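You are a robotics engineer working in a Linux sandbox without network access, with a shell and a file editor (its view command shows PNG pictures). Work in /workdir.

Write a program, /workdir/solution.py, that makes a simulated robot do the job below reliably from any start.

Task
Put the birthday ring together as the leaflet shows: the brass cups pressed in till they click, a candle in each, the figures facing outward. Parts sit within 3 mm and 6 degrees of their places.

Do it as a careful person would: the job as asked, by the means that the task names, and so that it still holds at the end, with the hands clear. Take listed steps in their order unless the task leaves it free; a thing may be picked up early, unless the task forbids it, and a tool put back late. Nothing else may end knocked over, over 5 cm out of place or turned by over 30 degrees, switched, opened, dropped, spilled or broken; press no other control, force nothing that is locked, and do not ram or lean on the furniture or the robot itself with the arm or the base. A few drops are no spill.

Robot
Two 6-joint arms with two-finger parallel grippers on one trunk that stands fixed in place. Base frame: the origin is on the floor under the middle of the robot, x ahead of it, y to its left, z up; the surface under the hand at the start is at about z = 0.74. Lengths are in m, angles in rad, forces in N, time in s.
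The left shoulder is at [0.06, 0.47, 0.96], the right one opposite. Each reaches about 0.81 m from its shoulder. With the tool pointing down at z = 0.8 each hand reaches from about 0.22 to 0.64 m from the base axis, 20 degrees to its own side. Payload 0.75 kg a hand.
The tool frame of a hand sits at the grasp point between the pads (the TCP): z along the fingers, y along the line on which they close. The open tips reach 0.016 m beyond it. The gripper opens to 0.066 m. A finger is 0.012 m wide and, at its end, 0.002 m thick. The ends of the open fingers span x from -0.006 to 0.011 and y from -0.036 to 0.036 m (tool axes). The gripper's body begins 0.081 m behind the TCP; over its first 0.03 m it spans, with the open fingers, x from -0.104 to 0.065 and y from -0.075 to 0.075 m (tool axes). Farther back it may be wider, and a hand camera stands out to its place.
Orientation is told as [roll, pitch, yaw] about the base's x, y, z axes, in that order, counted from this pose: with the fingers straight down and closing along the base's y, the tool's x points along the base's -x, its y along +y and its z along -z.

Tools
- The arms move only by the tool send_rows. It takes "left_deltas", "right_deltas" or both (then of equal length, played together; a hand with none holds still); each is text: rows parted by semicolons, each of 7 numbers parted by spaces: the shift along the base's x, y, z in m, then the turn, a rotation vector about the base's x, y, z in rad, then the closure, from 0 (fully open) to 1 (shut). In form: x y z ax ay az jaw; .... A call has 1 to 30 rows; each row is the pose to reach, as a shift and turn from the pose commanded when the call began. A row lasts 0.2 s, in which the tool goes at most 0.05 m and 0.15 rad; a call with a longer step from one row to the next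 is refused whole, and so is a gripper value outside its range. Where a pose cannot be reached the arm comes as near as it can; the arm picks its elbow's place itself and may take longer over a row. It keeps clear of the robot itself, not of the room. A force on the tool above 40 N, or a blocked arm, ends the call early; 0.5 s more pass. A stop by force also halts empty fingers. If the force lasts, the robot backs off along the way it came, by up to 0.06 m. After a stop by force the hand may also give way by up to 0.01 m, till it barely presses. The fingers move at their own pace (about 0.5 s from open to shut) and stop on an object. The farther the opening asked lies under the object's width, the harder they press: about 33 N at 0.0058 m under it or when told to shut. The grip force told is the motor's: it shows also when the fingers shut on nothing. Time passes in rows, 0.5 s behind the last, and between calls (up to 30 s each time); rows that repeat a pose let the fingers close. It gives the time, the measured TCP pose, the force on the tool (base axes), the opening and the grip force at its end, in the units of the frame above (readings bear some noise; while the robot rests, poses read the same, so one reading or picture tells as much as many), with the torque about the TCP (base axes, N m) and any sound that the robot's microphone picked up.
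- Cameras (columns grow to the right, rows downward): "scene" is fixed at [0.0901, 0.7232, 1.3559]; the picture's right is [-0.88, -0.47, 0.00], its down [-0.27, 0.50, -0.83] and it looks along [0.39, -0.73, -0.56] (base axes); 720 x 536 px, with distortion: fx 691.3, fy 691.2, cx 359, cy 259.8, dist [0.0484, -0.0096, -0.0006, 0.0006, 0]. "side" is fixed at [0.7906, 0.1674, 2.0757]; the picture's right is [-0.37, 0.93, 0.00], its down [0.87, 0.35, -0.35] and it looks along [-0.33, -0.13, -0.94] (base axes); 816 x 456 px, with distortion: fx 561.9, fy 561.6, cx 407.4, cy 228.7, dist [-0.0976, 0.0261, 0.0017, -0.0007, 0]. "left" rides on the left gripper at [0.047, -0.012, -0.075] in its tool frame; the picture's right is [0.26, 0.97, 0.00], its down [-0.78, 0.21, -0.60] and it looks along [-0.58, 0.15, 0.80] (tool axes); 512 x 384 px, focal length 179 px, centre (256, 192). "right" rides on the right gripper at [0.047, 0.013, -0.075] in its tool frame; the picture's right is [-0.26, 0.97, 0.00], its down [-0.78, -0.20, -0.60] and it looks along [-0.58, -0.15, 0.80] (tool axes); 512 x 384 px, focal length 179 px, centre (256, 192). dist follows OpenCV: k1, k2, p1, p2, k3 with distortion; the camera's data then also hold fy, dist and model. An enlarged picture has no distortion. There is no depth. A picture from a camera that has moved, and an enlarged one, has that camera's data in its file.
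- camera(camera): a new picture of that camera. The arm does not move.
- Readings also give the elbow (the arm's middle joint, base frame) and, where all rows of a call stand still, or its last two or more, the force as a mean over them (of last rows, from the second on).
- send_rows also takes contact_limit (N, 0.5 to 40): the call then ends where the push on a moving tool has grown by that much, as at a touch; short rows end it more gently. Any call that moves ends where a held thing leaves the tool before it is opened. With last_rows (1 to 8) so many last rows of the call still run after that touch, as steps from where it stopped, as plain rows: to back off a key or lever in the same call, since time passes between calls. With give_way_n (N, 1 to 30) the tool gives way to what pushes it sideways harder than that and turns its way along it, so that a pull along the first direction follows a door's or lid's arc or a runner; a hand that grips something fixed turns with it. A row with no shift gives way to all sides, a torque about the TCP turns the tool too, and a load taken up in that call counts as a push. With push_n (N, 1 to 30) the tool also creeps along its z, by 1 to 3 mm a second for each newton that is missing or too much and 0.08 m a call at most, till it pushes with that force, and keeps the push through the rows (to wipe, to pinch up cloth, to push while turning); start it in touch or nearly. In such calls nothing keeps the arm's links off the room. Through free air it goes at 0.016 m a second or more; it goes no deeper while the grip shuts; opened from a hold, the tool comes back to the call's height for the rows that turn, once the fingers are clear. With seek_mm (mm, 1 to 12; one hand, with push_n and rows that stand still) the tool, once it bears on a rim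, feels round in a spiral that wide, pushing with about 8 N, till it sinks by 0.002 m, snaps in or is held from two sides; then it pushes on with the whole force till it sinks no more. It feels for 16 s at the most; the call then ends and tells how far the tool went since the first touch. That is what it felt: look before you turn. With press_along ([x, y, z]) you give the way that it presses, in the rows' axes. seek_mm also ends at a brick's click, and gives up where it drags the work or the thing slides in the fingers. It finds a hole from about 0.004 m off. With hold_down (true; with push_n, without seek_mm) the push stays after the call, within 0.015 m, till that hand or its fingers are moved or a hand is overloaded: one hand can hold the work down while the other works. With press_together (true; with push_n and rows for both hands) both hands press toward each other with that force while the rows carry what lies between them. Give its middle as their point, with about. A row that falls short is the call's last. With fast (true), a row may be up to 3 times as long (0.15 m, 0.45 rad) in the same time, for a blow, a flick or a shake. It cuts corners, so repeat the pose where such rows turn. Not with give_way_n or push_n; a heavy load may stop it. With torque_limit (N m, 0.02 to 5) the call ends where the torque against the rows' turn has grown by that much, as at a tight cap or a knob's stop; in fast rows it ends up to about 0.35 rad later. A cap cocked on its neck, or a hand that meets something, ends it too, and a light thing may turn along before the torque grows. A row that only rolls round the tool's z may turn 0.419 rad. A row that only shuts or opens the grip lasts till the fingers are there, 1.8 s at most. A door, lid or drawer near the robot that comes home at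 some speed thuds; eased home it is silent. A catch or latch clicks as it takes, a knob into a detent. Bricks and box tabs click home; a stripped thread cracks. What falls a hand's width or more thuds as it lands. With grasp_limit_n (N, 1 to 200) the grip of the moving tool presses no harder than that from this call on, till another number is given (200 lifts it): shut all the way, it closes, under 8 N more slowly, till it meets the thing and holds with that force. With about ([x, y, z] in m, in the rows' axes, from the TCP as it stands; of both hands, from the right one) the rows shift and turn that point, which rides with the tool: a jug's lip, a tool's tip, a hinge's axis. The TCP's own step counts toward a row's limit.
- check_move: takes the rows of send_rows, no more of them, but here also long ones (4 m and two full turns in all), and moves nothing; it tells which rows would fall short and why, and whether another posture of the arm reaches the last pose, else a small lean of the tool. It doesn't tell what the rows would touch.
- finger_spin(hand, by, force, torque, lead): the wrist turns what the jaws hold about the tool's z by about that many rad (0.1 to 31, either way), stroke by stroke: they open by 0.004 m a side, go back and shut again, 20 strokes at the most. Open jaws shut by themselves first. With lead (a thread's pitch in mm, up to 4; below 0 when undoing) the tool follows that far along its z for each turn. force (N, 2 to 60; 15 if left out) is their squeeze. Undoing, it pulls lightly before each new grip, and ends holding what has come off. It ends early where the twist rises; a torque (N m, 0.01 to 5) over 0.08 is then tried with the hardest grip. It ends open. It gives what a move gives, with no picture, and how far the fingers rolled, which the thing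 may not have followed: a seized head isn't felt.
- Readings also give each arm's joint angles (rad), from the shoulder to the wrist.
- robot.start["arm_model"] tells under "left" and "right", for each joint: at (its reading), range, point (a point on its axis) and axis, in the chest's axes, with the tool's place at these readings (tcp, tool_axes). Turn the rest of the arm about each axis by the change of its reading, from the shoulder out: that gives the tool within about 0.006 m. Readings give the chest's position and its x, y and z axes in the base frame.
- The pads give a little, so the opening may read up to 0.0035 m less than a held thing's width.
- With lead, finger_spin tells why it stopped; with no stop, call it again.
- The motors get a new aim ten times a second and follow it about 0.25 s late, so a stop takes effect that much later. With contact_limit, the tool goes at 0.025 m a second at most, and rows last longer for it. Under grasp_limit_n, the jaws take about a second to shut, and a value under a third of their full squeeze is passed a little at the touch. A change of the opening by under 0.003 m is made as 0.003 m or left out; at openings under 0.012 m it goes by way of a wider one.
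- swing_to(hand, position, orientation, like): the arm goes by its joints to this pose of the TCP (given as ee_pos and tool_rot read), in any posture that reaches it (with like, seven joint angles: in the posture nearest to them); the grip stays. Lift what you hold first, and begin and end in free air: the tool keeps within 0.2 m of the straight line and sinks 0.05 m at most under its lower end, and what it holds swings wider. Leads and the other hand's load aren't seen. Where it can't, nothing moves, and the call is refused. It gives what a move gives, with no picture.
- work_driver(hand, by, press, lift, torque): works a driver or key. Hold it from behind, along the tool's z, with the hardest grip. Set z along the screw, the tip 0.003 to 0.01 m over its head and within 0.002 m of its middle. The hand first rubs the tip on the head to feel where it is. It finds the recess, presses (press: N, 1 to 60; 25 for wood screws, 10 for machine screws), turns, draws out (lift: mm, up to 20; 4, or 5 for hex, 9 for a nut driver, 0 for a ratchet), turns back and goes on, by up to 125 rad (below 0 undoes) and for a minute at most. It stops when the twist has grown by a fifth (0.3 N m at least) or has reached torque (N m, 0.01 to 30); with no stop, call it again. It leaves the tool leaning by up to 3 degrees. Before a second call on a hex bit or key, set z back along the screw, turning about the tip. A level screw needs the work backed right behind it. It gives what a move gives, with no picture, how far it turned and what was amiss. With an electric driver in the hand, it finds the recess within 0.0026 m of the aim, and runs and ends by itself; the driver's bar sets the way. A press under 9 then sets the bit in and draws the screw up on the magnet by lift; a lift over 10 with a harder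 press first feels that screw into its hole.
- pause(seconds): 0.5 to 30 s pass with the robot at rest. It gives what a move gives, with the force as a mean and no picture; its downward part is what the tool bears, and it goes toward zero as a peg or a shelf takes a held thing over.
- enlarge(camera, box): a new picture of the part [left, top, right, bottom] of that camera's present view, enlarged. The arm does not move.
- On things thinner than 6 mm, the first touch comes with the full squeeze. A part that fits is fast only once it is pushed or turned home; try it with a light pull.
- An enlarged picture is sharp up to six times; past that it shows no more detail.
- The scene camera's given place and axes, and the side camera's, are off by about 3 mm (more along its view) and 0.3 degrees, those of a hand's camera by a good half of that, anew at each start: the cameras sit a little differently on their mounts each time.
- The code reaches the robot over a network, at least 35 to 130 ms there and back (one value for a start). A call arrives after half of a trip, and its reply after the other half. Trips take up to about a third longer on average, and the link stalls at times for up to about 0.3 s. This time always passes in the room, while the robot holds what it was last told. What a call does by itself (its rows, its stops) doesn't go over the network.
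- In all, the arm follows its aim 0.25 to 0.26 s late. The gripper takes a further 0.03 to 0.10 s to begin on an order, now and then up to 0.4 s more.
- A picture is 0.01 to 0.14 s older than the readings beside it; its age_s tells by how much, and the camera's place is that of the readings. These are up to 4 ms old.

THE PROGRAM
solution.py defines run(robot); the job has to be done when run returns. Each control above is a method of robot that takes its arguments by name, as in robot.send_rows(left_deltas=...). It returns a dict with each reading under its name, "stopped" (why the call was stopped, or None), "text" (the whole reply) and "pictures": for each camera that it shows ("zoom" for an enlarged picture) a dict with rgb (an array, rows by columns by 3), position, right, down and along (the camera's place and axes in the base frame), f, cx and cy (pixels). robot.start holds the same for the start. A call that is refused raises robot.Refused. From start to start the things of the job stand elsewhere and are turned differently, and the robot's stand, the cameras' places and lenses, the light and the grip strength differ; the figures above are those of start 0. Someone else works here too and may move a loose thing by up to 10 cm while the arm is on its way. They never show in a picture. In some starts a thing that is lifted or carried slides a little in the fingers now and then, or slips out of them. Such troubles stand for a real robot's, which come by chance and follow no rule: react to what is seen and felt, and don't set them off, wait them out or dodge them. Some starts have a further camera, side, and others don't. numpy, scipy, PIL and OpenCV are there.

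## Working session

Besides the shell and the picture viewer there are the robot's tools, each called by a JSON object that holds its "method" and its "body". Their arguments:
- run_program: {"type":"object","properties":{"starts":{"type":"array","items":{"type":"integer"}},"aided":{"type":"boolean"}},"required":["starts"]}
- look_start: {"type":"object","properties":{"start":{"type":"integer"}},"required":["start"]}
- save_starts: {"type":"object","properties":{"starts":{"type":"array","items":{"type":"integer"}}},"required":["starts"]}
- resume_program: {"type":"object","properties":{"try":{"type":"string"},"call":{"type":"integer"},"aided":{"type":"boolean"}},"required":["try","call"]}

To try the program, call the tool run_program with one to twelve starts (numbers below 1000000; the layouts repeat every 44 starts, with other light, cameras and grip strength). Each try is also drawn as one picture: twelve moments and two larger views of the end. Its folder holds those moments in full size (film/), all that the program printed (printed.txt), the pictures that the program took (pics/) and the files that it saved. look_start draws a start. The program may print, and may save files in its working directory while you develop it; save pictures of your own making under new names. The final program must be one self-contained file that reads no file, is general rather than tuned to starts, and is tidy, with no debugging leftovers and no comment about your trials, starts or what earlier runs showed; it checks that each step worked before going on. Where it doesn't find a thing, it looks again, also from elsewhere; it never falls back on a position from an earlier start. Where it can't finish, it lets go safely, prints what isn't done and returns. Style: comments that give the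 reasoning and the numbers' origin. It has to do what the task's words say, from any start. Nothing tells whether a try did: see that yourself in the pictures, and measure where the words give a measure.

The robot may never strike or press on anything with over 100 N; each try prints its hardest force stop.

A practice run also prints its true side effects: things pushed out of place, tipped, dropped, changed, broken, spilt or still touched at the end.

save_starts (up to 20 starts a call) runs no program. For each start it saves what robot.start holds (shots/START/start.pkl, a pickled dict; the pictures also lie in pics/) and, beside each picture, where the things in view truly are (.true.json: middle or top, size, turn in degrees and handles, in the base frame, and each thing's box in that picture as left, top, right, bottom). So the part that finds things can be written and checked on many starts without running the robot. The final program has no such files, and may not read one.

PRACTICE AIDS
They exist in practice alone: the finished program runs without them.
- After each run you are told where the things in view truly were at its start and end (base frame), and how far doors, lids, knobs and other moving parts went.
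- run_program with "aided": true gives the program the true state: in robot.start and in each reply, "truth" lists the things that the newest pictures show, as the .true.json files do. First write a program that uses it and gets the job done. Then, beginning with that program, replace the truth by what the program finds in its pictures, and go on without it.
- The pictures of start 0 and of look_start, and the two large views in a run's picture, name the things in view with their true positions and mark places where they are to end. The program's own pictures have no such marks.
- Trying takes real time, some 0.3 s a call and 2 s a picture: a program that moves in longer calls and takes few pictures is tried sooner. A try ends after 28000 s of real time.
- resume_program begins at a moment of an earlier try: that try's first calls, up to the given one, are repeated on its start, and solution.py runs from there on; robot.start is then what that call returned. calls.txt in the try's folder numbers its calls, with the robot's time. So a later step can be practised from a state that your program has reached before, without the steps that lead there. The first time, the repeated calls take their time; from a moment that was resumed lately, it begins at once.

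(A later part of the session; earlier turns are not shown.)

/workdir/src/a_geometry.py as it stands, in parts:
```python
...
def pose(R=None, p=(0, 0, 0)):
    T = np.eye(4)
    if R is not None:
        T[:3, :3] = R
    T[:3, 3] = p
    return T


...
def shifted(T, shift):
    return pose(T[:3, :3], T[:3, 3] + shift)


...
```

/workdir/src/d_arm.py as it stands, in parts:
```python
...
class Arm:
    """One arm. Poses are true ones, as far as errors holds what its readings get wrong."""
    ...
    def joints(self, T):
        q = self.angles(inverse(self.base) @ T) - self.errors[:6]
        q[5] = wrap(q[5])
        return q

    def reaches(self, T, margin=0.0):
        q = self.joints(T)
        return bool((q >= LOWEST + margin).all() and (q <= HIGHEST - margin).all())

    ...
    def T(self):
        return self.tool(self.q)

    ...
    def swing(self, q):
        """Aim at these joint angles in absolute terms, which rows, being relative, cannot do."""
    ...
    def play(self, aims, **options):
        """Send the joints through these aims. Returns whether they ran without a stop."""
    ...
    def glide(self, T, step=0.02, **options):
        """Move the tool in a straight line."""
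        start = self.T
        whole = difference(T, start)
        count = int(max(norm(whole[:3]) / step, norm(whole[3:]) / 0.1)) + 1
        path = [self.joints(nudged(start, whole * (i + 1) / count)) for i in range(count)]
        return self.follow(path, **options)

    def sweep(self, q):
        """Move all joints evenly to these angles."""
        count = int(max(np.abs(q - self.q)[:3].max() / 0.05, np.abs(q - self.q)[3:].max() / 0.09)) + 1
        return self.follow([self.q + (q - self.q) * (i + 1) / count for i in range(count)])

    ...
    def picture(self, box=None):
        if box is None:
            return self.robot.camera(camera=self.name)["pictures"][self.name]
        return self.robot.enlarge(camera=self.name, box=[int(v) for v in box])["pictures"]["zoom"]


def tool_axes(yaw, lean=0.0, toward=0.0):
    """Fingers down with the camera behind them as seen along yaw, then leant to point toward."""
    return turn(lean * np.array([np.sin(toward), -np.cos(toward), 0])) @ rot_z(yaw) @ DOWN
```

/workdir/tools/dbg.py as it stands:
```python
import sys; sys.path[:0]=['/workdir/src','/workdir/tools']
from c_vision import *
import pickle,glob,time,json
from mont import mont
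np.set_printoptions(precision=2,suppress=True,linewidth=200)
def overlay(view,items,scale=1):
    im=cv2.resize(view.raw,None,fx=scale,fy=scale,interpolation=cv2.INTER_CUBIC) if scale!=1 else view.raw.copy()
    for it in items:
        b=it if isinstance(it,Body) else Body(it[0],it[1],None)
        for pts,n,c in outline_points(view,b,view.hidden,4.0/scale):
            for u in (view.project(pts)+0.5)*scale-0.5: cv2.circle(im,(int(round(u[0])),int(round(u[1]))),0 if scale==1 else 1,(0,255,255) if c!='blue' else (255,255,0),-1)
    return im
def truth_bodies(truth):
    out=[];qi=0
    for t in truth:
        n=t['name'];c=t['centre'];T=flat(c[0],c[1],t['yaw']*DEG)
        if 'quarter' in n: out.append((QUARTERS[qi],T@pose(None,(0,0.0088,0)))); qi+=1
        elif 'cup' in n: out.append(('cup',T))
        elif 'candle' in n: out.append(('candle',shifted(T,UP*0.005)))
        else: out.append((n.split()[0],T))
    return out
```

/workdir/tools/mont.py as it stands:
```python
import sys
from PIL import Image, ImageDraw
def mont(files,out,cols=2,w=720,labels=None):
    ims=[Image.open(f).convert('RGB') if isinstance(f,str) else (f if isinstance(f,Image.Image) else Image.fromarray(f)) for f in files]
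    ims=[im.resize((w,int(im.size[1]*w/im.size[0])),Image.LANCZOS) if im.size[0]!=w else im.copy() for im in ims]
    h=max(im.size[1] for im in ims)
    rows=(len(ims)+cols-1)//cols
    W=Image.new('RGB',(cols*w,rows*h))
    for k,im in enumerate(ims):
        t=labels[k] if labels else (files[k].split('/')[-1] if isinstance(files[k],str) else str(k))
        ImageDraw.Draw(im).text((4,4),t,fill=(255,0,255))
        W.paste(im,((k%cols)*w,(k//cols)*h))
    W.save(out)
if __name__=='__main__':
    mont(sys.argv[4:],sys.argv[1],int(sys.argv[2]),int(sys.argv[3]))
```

```bash
cd /workdir/tools && rm -f /tmp/a.png && cat > moves.py <<'EOF'
from dbg import *
np.set_printoptions(precision=1)
for f in sorted(glob.glob(f'/workdir/runs/{sys.argv[1]}_start*/log.pkl')):
    M=pickle.load(open(f,'rb'))['moves']
    E=np.array([[r[4] for r in rec] for rec in M])*1000; J=np.array([[r[3]-r[1] for r in rec] for rec in M])*1000
    print(f)
    for k in range(E.shape[1]): print(k,'rms',np.sqrt((E[:,k]**2).mean(0)),'mean',E[:,k].mean(0),'max',np.abs(E[:,k]).max(0),'joints',np.sqrt((J[:,k]**2).mean(0)))
EOF
python moves.py 012; python -c "
from dbg import *
L=pickle.load(open('/workdir/runs/012_start10/log.pkl','rb'))
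ims=[np.hstack([cv2.imdecode(p['rgb'],1) for p in v[3]]) for v in L['views']]
mont([im if im.shape[1]>600 else np.hstack([im,im*0]) for im in ims],'/tmp/a.png',3,600)"
```

```text
/workdir/runs/012_start1/log.pkl
0 rms [1.1 0.9 2.1] mean [ 0.3 -0.   0.8] max [2.  1.8 3.4] joints [1.6 3.2 5.6 2.9 5.9 3.3]
1 rms [0.6 0.5 1. ] mean [ 0.1 -0.1 -0.2] max [1.2 1.1 1.7] joints [1.2 2.7 3.5 2.2 5.3 3.2]
2 rms [0.6 0.8 0.9] mean [ 0.1 -0.2  0.1] max [0.9 2.3 1.4] joints [1.8 2.3 3.1 3.2 4.  4. ]
3 rms [0.6 0.6 1.7] mean [-0.  -0.1 -0.9] max [1.4 1.2 3.2] joints [1.5 3.3 3.9 2.1 4.4 3.9]
4 rms [0.8 0.5 1.3] mean [-0.2 -0.  -0.7] max [1.7 0.8 3.1] joints [0.9 2.3 4.2 3.2 3.8 3.8]
5 rms [1.  0.6 1.5] mean [-0.  -0.3 -0.3] max [1.9 1.  2.9] joints [0.8 2.  5.1 3.8 6.4 3.3]
6 rms [0.8 0.7 1. ] mean [-0.  -0.2  0.2] max [1.6 1.2 2.2] joints [1.4 2.1 3.1 2.3 4.  3.3]
7 rms [0.9 0.8 3.1] mean [-0.3  0.2 -1.9] max [2.3 2.  6.7] joints [1.4 4.7 4.8 3.2 4.6 3. ]
/workdir/runs/012_start10/log.pkl
0 rms [1.6 1.3 1.5] mean [ 0.7 -0.1  1.1] max [4.2 2.4 2.6] joints [ 2.   5.9 12.4  2.6  7.6  4.2]
1 rms [1.5 0.6 1.7] mean [-0.8  0.4 -0.9] max [2.6 1.2 3.7] joints [1.2 3.4 9.1 2.2 7.2 3.3]
2 rms [2.  0.7 2.1] mean [0.7 0.2 0.5] max [5.8 1.4 6.2] joints [1.8 3.5 8.4 3.  6.6 3.4]
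3 rms [1.2 0.8 2.2] mean [-0.7 -0.3 -1.6] max [3.  1.3 5.2] joints [1.4 2.5 8.4 3.2 7.3 3.4]
4 rms [1.5 0.8 2.3] mean [-0.3  0.2 -0.8] max [3.4 1.6 4.6] joints [1.3 3.1 6.6 2.7 4.9 3.2]
5 rms [1.3 0.8 1.5] mean [ 0.3 -0.   0.4] max [3.6 1.7 3.2] joints [1.2 2.6 4.2 2.4 4.6 2.8]
6 rms [1.2 1.1 1.6] mean [ 0.  -0.4  0.2] max [3.1 2.8 2.9] joints [1.9 2.9 6.9 2.3 5.7 2.6]
7 rms [1.5 1.1 3.4] mean [-0.5  0.4 -1.7] max [2.7 1.9 9.2] joints [ 1.9  7.9 10.6  2.5  7.1  3.7]
/workdir/runs/012_start7/log.pkl
0 rms [0.7 0.8 1.7] mean [0.  0.1 1.2] max [1.3 1.4 3.9] joints [1.6 4.2 6.3 2.1 5.8 2.6]
1 rms [1.  0.8 1.7] mean [-0.4 -0.2 -0.9] max [2.3 2.  3.5] joints [1.5 3.7 7.2 4.7 6.  4.7]
2 rms [0.9 0.5 1.8] mean [-0.2 -0.2 -0.8] max [2.1 1.1 4.1] joints [1.7 3.9 6.1 2.9 5.4 5.1]
3 rms [1.2 0.5 2.1] mean [ 0.   0.  -0.6] max [2.5 1.  4.6] joints [1.  2.6 4.9 2.4 4.9 4.1]
4 rms [1.2 0.6 1.6] mean [-0.5  0.2 -0.7] max [3.1 1.1 3.4] joints [1.4 2.7 6.5 2.3 4.9 2.2]
5 rms [1.1 0.6 1.9] mean [ 0.1  0.1 -0.1] max [2.4 1.1 4.9] joints [1.1 3.2 4.7 2.3 3.7 3.2]
6 rms [0.9 1.1 1.3] mean [-0.  -0.6 -0.1] max [1.9 3.3 2.5] joints [1.5 2.5 4.7 3.4 5.2 3. ]
7 rms [1.4 0.7 5. ] mean [-0.6 -0.  -3.4] max [ 3.2  1.4 12.3] joints [1.6 8.  7.6 3.8 6.1 4. ]
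```

View /tmp/a.png

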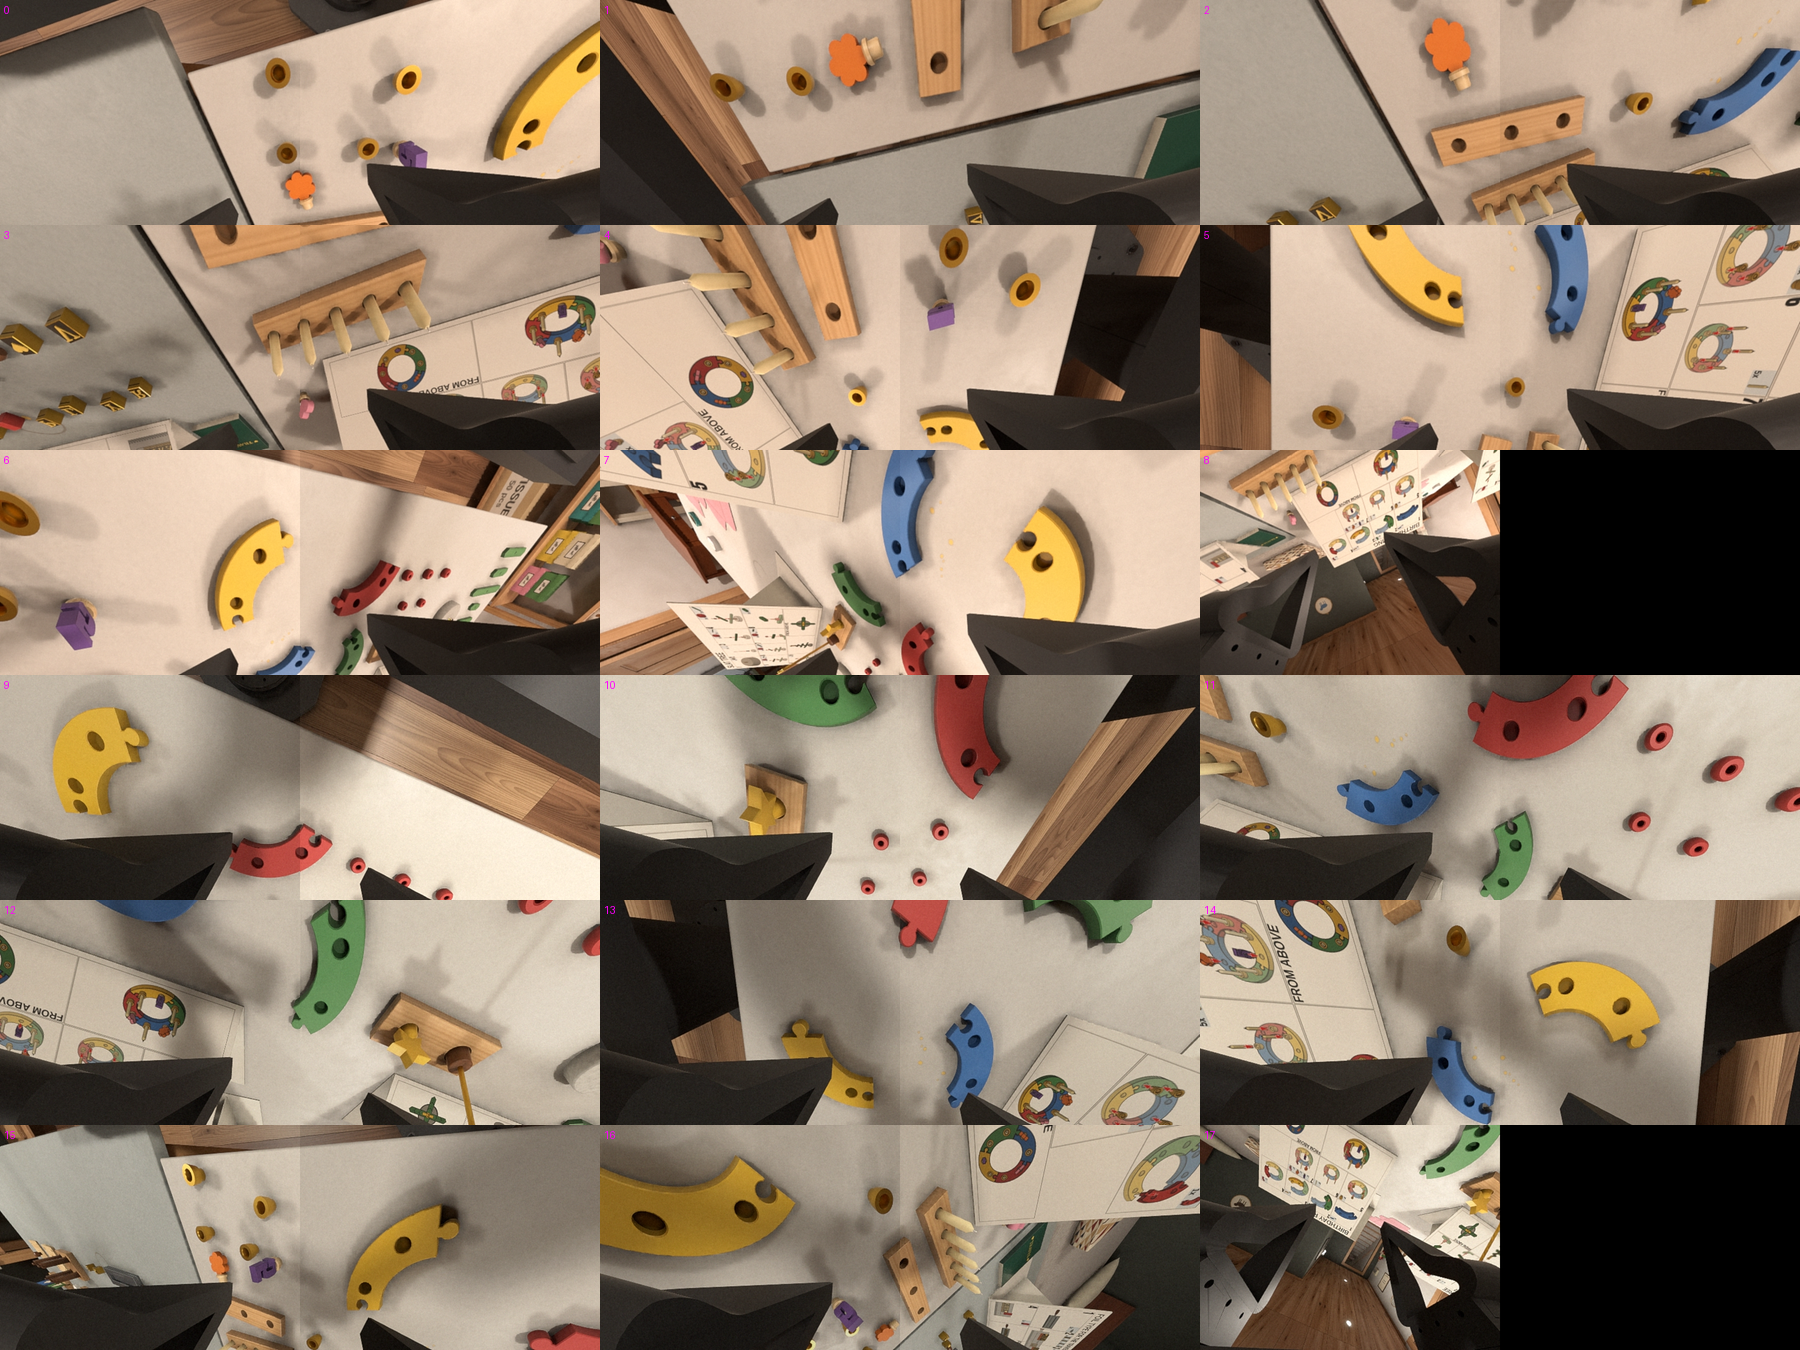

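```bash
cd /workdir/tools && python -c "
from dbg import *
np.set_printoptions(precision=0)
M=pickle.load(open('/workdir/runs/012_start10/log.pkl','rb'))['moves']
for rec in M[3:8]:
    print('q',np.round(rec[0][3],2).tolist())
    for q0,g,aim,q,e,F in rec: print(' want',np.round((g-q0)*1e3)[[1,2,4]],'got',np.round((q-q0)*1e3)[[1,2,4]],'lag',np.round((aim-q)*1e3)[[1,2,4]],'|',np.round((g-q0)*1e3)[[0,3]],np.round((q-q0)*1e3)[[0,3]],np.round((aim-q)*1e3)[[0,3]])
"
```

```text
q [1.03, 0.79, 0.94, -0.0, 1.28, 0.01]
 want [  21.  128. -149.] got [  24.  113. -140.] lag [-7.  2. -6.] | [1. 2.] [ 2. -1.] [2. 3.]
 want [ -8.  86. -75.] got [ -3.  77. -67.] lag [-51.   5. -10.] | [-3.  3.] [ 0. -0.] [-4.  5.]
 want [  7.  12. -24.] got [ 14.   6. -23.] lag [-13.   8.  -7.] | [-9.  4.] [-11.   6.] [-2.  2.]
 want [-7.  6. -1.] got [-11.  24. -14.] lag [-45. -12.   7.] | [ 1. -2.] [ 2. -6.] [1. 2.]
 want [  4. -17.  13.] got [-1. -9.  4.] lag [ -5. -28.  17.] | [-1.  4.] [0. 1.] [1. 5.]
 want [ 5. -8.  9.] got [  3. -15.  14.] lag [ -5. -18.   9.] | [-1.  3.] [-1.  2.] [-3.  5.]
 want [ 11.  17. -24.] got [ 12.  12. -29.] lag [-7.  0. -2.] | [-1.  1.] [0. 0.] [-4.  4.]
 want [-36. -46.  91.] got [-43. -36.  89.] lag [-40. -31.  12.] | [-1.  0.] [-2.  2.] [-2.  2.]
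q [0.91, 0.57, 1.34, 0.0, 1.23, -2.8]
 want [  48.   89. -142.] got [  46.   87. -142.] lag [-4.  2. -4.] | [ 4. -2.] [6. 2.] [-0. -4.]
 want [ 33.  12. -41.] got [ 34.  10. -46.] lag [-6.  2.  1.] | [-7. -4.] [-6. -1.] [-1. -6.]
 want [19. -6. -7.] got [ 17. -23.  -7.] lag [-3. -9. -1.] | [-7. -3.] [-6. -3.] [-2. -5.]
 want [ 2. 18.  0.] got [-0. 27. -8.] lag [-2. -8.  7.] | [-1. -0.] [-3. -1.] [ 1. -4.]
 want [ 3. -9.  8.] got [  7. -10.  15.] lag [ -7. -15.   2.] | [2. 1.] [-0.  1.] [ 3. -5.]
 want [-4.  1. -6.] got [-2. -2. -6.] lag [-45. -13.  -2.] | [ 2. -0.] [ 1. -6.] [3. 1.]
 want [ 10.  11. -21.] got [  6.  16. -27.] lag [-2. -8.  5.] | [1. 6.] [-0.  4.] [4. 6.]
 want [-41. -46.  92.] got [-29. -60.  98.] lag [-56.  -1.  -0.] | [2. 2.] [0. 8.] [ 5. -1.]
q [0.98, 0.82, 1.0, -0.0, 0.76, 1.5]
 want [  38.   83. -145.] got [  39.   80. -144.] lag [-6. -3. -5.] | [-1.  3.] [1. 2.] [2. 3.]
 want [ 33.   1. -32.] got [ 28.   8. -32.] lag [ -1. -11.  -5.] | [-8.  6.] [-8.  8.] [-1.  0.]
 want [  3.  25. -30.] got [  4.  21. -30.] lag [-4. -5. -5.] | [-1. -1.] [-1. -1.] [-0. -4.]
 want [-1.  4.  0.] got [ 0.  9. -6.] lag [ -4. -12.   1.] | [ 0. -1.] [ 0. -0.] [-0. -3.]
 want [-1. -5.  7.] got [2. 2. 0.] lag [ -7. -19.   8.] | [ 0. -0.] [0. 0.] [-0. -3.]
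 want [-4. -7.  6.] got [-2. -8. 10.] lag [-53. -15.   2.] | [ 0. -0.] [ 0. -4.] [-0.  1.]
 want [  9.   8. -21.] got [ 11.   6. -22.] lag [-5. -8. -5.] | [0. 4.] [-1.  7.] [ 1. -2.]
 want [-44. -35.  79.] got [-41. -40.  81.] lag [-55. -10.   2.] | [ 1. -3.] [ 4. -3.] [ 1. -4.]
q [1.13, 0.68, 1.15, -0.0, 1.31, -0.0]
 want [  52.  102. -130.] got [  61.   80. -125.] lag [-14.  15. -10.] | [1. 4.] [2. 2.] [3. 2.]
 want [  5.  58. -56.] got [  1.  78. -74.] lag [ -6. -14.  10.] | [-8.  2.] [-8.  2.] [-2.  1.]
 want [ 24. -27.   6.] got [ 21. -22.   7.] lag [ -5. -18.   6.] | [-4. -0.] [-5.  2.] [ 0. -1.]
 want [ 3. -5. -1.] got [  7. -11.   2.] lag [-10. -10.  -1.] | [ 2. -2.] [-1.  0.] [ 5. -3.]
 want [-4.  5. -4.] got [-4.  4. -5.] lag [-47.  -5.   2.] | [ 2. -2.] [ 3. -4.] [ 3. -0.]
 want [0. 1. 1.] got [-5.  7.  5.] lag [-42. -11.   4.] | [-1.  2.] [ 1. -0.] [2. 3.]
 want [ 16.   4. -23.] got [ 15.  -2. -16.] lag [-8. -3. -5.] | [-2.  2.] [-1.  2.] [-2.  2.]
 want [-40. -40.  80.] got [-45. -30.  73.] lag [-41. -23.  12.] | [-1.  0.] [0. 0.] [-3.  2.]
q [1.0, 0.79, 0.95, 0.0, 1.21, -0.0]
 want [  30.  119. -152.] got [  31.  113. -147.] lag [-8.  1. -7.] | [-2.  3.] [-4.  5.] [-1. -0.]
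 want [ 39.  -9. -30.] got [ 40. -11. -33.] lag [ -8. -16.  -2.] | [ 5. -3.] [ 5. -1.] [ 4. -3.]
 want [ 15.  -2. -10.] got [ 16.  -5. -11.] lag [ -8. -13.  -2.] | [ 3. -3.] [ 5. -8.] [2. 2.]
 want [-0.  3.  1.] got [ 0. 11. -9.] lag [-8. -9.  7.] | [-2.  5.] [-2.  3.] [-2.  3.]
 want [-1. -7. 10.] got [ 1. -3.  9.] lag [ -9. -19.   6.] | [-0.  2.] [-2.  3.] [-1.  2.]
 want [-1. -4.  1.] got [ 1. -6.  5.] lag [-46. -16.   1.] | [ 1. -0.] [-0.  2.] [ 4. -1.]
 want [  7.  12. -24.] got [  5.   7. -22.] lag [-7. -0. -4.] | [ 2. -3.] [ 1. -0.] [ 5. -2.]
 want [-31. -50.  85.] got [-29. -44.  81.] lag [-47. -23.   9.] | [ 1. -2.] [ 3. -0.] [ 1. -3.]
```

```bash
cd /workdir && cp solution.py tools/exp_survey.py && cat > solution.py <<'EOF'
import sys,pickle; sys.path[:0]=['/workdir/src']
from d_arm import *
np.set_printoptions(precision=0,suppress=True,linewidth=220)
def run(robot):
    A=[Arm(robot,h) for h in('right','left')]; f=open('out.txt','w')
    for a in A: a.swing(a.joints(pose(DOWN,(0.29,-0.45*a.side,1.08))))
    a=A[0]; T=pose(tool_axes(0.9),(0.38,-0.07,0.86))
    a.sweep(a.joints(shifted(T,UP*0.06))); a.glide(T)
    def series(name,steps,rows=1):
        q0=a.q; c0=a.aim; out=[]
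        for s in steps:
            c=a.aim; a.play([c+np.array(s)*1e-3*(i+1)/rows for i in range(rows)]); out.append(np.r_[a.aim-c0,a.q-q0]*1e3)
        out=np.array(out); print(name,'lag before',(c0-q0)*1e3,file=f)
        for j in range(6):
            if np.abs(out[:,j]).max()>0: print('  cmd',j,out[:,j],file=f)
        for j in range(6): print('  got',j,out[:,6+j],file=f)
        f.flush()
    e=np.eye(6)
    series('rest',[e[0]*0]*8)
    series('elbow',[e[2]*2]*18+[e[2]*-2]*22)
    series('pitch',[e[4]*1.5]*16+[e[4]*-1.5]*18)
    series('shoulder',[e[1]*2]*20)
    series('waist',[e[0]*1]*12+[e[0]*-1]*12)
    series('down',[[0,3.5,1,0,-4.5,0]]*20)
EOF
```

```text
(no output)
```

{"method": "run_program", "body": {"starts": [10]}}

```text
start 10: the program ran to its end; ended at 122 s after 150 calls; force stops 0; side effects: none; picture: runs/013_start10/film.png
truly, at the start (base frame, m): ring quarter middle [0.518, 0.095, 0.749], turned -62.0 degrees; ring quarter middle [0.534, 0.281, 0.749], turned 5.0 degrees; ring quarter middle [0.342, 0.025, 0.749], turned 150.0 degrees; ring quarter middle [0.372, 0.257, 0.749], turned -57.0 degrees; birthday candle middle [0.559, -0.135, 0.785], turned -175.0 degrees; birthday candle middle [0.562, -0.174, 0.785], turned -175.0 degrees; birthday candle middle [0.566, -0.212, 0.785], turned -175.0 degrees; birthday candle middle [0.569, -0.251, 0.785], turned -175.0 degrees; birthday candle middle [0.573, -0.29, 0.785], turned -175.0 degrees; heart figure middle [0.722, -0.274, 0.764], turned 148.0 degrees; flower figure middle [0.39, -0.278, 0.749], turned -83.0 degrees; five figure middle [0.362, -0.141, 0.771], turned 3.0 degrees; brass candle cup middle [0.486, -0.064, 0.752], turned 70.0 degrees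; brass candle cup middle [0.287, -0.144, 0.752], turned 169.0 degrees; brass candle cup middle [0.33, -0.284, 0.752], turned 152.0 degrees; brass candle cup middle [0.252, -0.273, 0.752], turned 73.0 degrees
truly, at the end (base frame, m): ring quarter middle [0.518, 0.095, 0.749], turned -62.0 degrees; ring quarter middle [0.534, 0.281, 0.749], turned 5.0 degrees; ring quarter middle [0.342, 0.025, 0.749], turned 150.0 degrees; ring quarter middle [0.372, 0.257, 0.749], turned -57.0 degrees; birthday candle middle [0.559, -0.135, 0.785], turned -175.0 degrees; birthday candle middle [0.562, -0.174, 0.785], turned -175.0 degrees; birthday candle middle [0.566, -0.212, 0.785], turned -175.0 degrees; birthday candle middle [0.569, -0.251, 0.785], turned -175.0 degrees; birthday candle middle [0.573, -0.29, 0.785], turned -175.0 degrees; heart figure middle [0.722, -0.274, 0.764], turned 148.0 degrees; flower figure middle [0.39, -0.278, 0.749], turned -83.0 degrees; five figure middle [0.362, -0.141, 0.771], turned 3.0 degrees; brass candle cup middle [0.486, -0.064, 0.752], turned 70.0 degrees; brass candle cup middle [0.287, -0.144, 0.752], turned 169.0 degrees; brass candle cup middle [0.33, -0.284, 0.752], turned 152.0 degrees; brass candle cup middle [0.252, -0.273, 0.752], turned 73.0 degrees
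```

```bash
cd /workdir && sed 's/\.//g' runs/013_start10/out.txt
```

```text
rest lag before [  1 -11  11  -2 -10   3]
  got 0 [0 0 0 1 1 1 1 1]
  got 1 [0 0 2 3 3 3 2 3]
  got 2 [2 3 1 1 1 3 5 4]
  got 3 [ 0  0  0  0 -0 -0 -0 -0]
  got 4 [-2 -3 -1 -2 -2 -3 -5 -3]
  got 5 [ 0  0  0  1 -0 -0  0  0]
elbow lag before [  0 -14   7  -2  -7   3]
  cmd 2 [ 2  4  6  8 10 12 14 16 18 20 22 24 26 28 30 32 34 36 34 32 30 28 26 24 22 20 18 16 14 12 10  8  6  4  2  0 -2 -4 -6 -8]
  got 0 [-0 -0 -0 -0 -0 -0 -0  0 -0 -1 -0  0  0 -0  1  1  1 -0  0  0  0  1  1  1  0  0  0  1  1  0  0 -0 -0 -0 -0 -1  0  0 -0  0]
  got 1 [-1 -1 -0 -1  0  0  0  0 -1  0  1  1 -0  1  1 -0 -0  1  1  1  1  1  1  2  2  2  2  1  1  2  2  3  2  3  2  3  3  3  3  4]
  got 2 [ 4  9 14 20 17 17 18 21 30 29 29 35 39 38 46 48 49 51 52 52 47 45 44 43 34 34 34 33 32 30 30 25 26 25 21 14 10  9  9  9]
  got 3 [-0 -0 -0 -0 -0 -0 -0 -0 -0 -0 -2 -2 -2 -3 -4 -4 -4 -3 -3 -3 -3 -4 -4 -4 -3 -1 -1 -2 -2 -0 -0 -0  0  0  0  0  0 -3 -3 -3]
  got 4 [ -3  -8  -8 -13  -3  -3  -4  -6 -12  -5  -6  -9 -12 -10 -14 -12 -12 -12 -12 -12  -8  -8  -7  -6  -3  -7  -7  -7  -7  -5  -6  -2 -10 -10 -10  -4  -1  -1 -10 -10]
  got 5 [-0 -1 -1 -1 -0 -0 -0  0 -0 -1  0  1  1  1  2  2  2  0  0  0  0  2  3  2  2  1  1  1  2  1  1  1  2  2  2  1  1  1  2  2]
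pitch lag before [  0 -18 -10   1   2   0]
  cmd 4 [ 2  3  5  6  8  9 11 12 14 15 17 18 20 21 23 24 23 21 20 18 17 15 14 12 11  9  8  6  5  3  2  0 -2 -3]
  got 0 [ 0  0  0 -0 -1 -1 -1 -1 -1 -1 -1 -0 -0  1  1  1  1  1  1  1  1  1  0  1  1  1  1  1  1  1  0  0  0  0]
  got 1 [-0 -0 -0 -0  0  0 -0  0  0  0  0  0  0 -1  0  1  1  1  1  1  1  2  1  1  1  1  1  2  2  2  1  2  2  2]
  got 2 [  1   1   1   1  -1  -2  -5  -9  -9  -9  -9  -8  -8  -6  -8 -10 -10 -11 -10 -10 -11 -12  -6  -7  -7  -7  -7  -8  -9  -9  -5  -6  -6  -5]
  got 3 [ 0  0 -0  3  3  3  3  1  1  1  1  1  1 -0 -1 -0  0  1  1  1  1  1  1  0  0  1  1  1  1  1  1  1  1  1]
  got 4 [-0 -0 -1  7  8  9 15 18 18 18 18 17 17 15 18 32 32 33 30 29 29 30 12 15 15 15 15 15 16 16  1  2  2  1]
  got 5 [ 0  0  0 -0 -3 -3 -3 -2 -2 -2 -2 -2 -2 -0  1 -0 -0 -1 -1 -0 -0 -1 -1 -0 -0 -0 -0 -0 -1 -1 -1 -1 -1 -1]
shoulder lag before [  0 -20  -5  -0  -2   2]
  cmd 1 [ 2  4  6  8 10 12 14 16 18 20 22 24 26 28 30 32 34 36 38 40]
  got 0 [ 0 -0  0  0  0  1  0  0  0  0  0  0 -0  0  0  0  0  0 -0 -0]
  got 1 [ 0 -0 -0  0  0  0  3  3  2  8  8  8 10 15 15 19 19 19 22 22]
  got 2 [ 0  0  1 -0 -0  1  0  0  1  2  2  2  2 -1 -1 -0  0  1  1  2]
  got 3 [ 0  0 -2 -2 -2 -2 -1 -1 -1 -1 -1 -1 -1 -2 -2 -2 -2 -2 -1 -1]
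  got 4 [ 0 -3 -4 -2 -2 -5  1  1 -1 -2 -3 -3 -4 -1 -1 -1 -2 -2 -4 -5]
  got 5 [ 0 -0  1  1  1  1  1  1  1  1  1  1  0  1  1  1  1  1  0 -0]
waist lag before [ 1 -2 -7  1  3  2]
  cmd 0 [ 1  2  3  4  5  6  7  8  9 10 11 12 11 10  9  8  7  6  5  4  3  2  1  0]
  got 0 [-0 -0 -0  0  1  2  2  4  5  6  9  9  9 10  9  9  9  9  7  5  3  3  3  1]
  got 1 [1 1 0 2 1 2 3 3 6 6 6 6 6 6 7 7 7 7 7 7 8 8 8 8]
  got 2 [-1  1  2 -0  2  1  0  1  1  1  2  2  2  2 -0  1  1  1  1  1  1  0  1  0]
  got 3 [-0 -0 -0 -1 -1 -1 -0 -0 -0  0 -1 -1 -1 -1 -0 -0 -0 -0 -0  1  1  1  1  1]
  got 4 [-0 -1 -2  0 -1  1  3  2  2  2  1  1  1  1  4  3  3  3  3  3  2  2  2  2]
  got 5 [-0 -0 -0  1  2  2  0 -1  0  1 -0  0  1  1 -1 -1 -1 -1 -3 -1  1  1  1  1]
down lag before [ -1 -10  -7  -0   0   1]
  cmd 1 [ 3  7 10 14 17 21 24 28 31 35 38 42 45 49 52 56 59 63 66 70]
  cmd 2 [ 1  2  3  4  5  6  7  8  9 10 11 12 13 14 15 16 17 18 19 20]
  cmd 4 [ -4  -9 -13 -18 -22 -27 -31 -36 -40 -45 -49 -54 -58 -63 -67 -72 -76 -81 -85 -90]
  got 0 [-0 -0 -1 -1 -1 -2 -2 -2 -2 -2 -2 -2 -2 -2 -2 -2 -2 -2 -2 -2]
  got 1 [ 0  2  5 11 11 13 18 23 27 31 34 37 40 43 47 52 54 58 63 66]
  got 2 [-1 -0  0 -1 -1  0  0 -0  1  1  2  3  4  8 10 10 12 12 12 12]
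  got 3 [-0 -0 -0 -0 -0 -0 -0 -0 -0 -0 -0 -0 -0 -0 -0 -0 -0 -0 -0 -0]
  got 4 [ -3  -4  -9 -12 -19 -22 -25 -28 -35 -39 -42 -49 -53 -60 -65 -68 -74 -80 -83 -85]
  got 5 [-0 -0 -0 -2 -1 -2 -2 -2 -3 -3 -2 -2 -2 -2 -2 -2 -3 -3 -3 -3]
```

```bash
cd /workdir
cat > solution.py <<'EOF'
import sys,pickle; sys.path[:0]=['/workdir/src']
from d_arm import *
SURVEY=[(0.27,-0.22,0,0,0),(0.45,-0.30,-90,0,0),(0.47,-0.20,20,10,30),(0.66,-0.32,0,25,0),(0.48,-0.14,90,10,0),(0.50,0.14,150,35,60),(0.30,0.10,30,25,80),(0.42,0.02,-60,20,70),(0.74,-0.05,10,50,20)]
def pack(p): return dict(p,rgb=cv2.imencode('.png',p['rgb'])[1])
def spot(a,x,y,yaw,lean,to):
    R=tool_axes(yaw*DEG*a.side,lean*DEG,to*DEG*a.side); return pose(R,np.array([x,y*a.side,TABLE])-R[:,2]*0.29/-R[2,2]-R[:,0]*0.025)
def run(robot):
    A=[Arm(robot,h) for h in('right','left')]; L=dict(truth=robot.start.get('truth'),views=[])
    park={a:a.joints(pose(DOWN,(0.29,-0.45*a.side,1.08))) for a in A}
    for a in A: a.swing(park[a])
    for a in A:
        for s in SURVEY:
            if not a.sweep(a.joints(spot(a,*s))): print('stop',s)
            L['views'].append((a.name,a.q,a.width,[pack(a.picture(b)) for b in((0,0,256,192),(256,0,512,192))]))
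        a.sweep(park[a])
    pickle.dump(L,open('log.pkl','wb'))
EOF
cp solution.py tools/exp_survey.py
python - <<'EOF'
import sys,pickle; sys.path[:0]=['/workdir/src','/workdir']
from solution import *
class R: start=pickle.load(open('/workdir/shots/0/start.pkl','rb'))
np.set_printoptions(precision=2,suppress=True)
a=Arm(R,'right')
for s in SURVEY: T=spot(a,*s); print(a.reaches(T),a.joints(T),T[:3,3])
EOF
```

```text
True [ 0.82 -0.05  1.73  0.    1.46  0.82] [ 0.3  -0.22  1.03]
True [0.36 0.19 1.42 0.   1.53 1.93] [ 0.45 -0.33  1.03]
True [ 0.58  0.24  1.35 -0.01  1.38  0.23] [ 0.45 -0.22  1.03]
True [ 0.36  0.24  1.38 -0.17  1.11  0.4 ] [ 0.55 -0.32  1.04]
True [ 0.82  0.47  1.02 -0.13  1.54 -0.76] [ 0.43 -0.12  1.03]
True [ 0.93  0.27  1.44  0.09  0.83 -1.73] [ 0.38 -0.02  1.03]
True [1.02 0.24 1.4  0.17 1.1  0.45] [ 0.3  -0.02  1.04]
True [0.77 0.27 1.36 0.16 1.19 1.78] [ 0.4  -0.1   1.02]
True [ 0.83 -0.03  1.88 -0.7   0.59  1.11] [ 0.43 -0.17  1.05]
```

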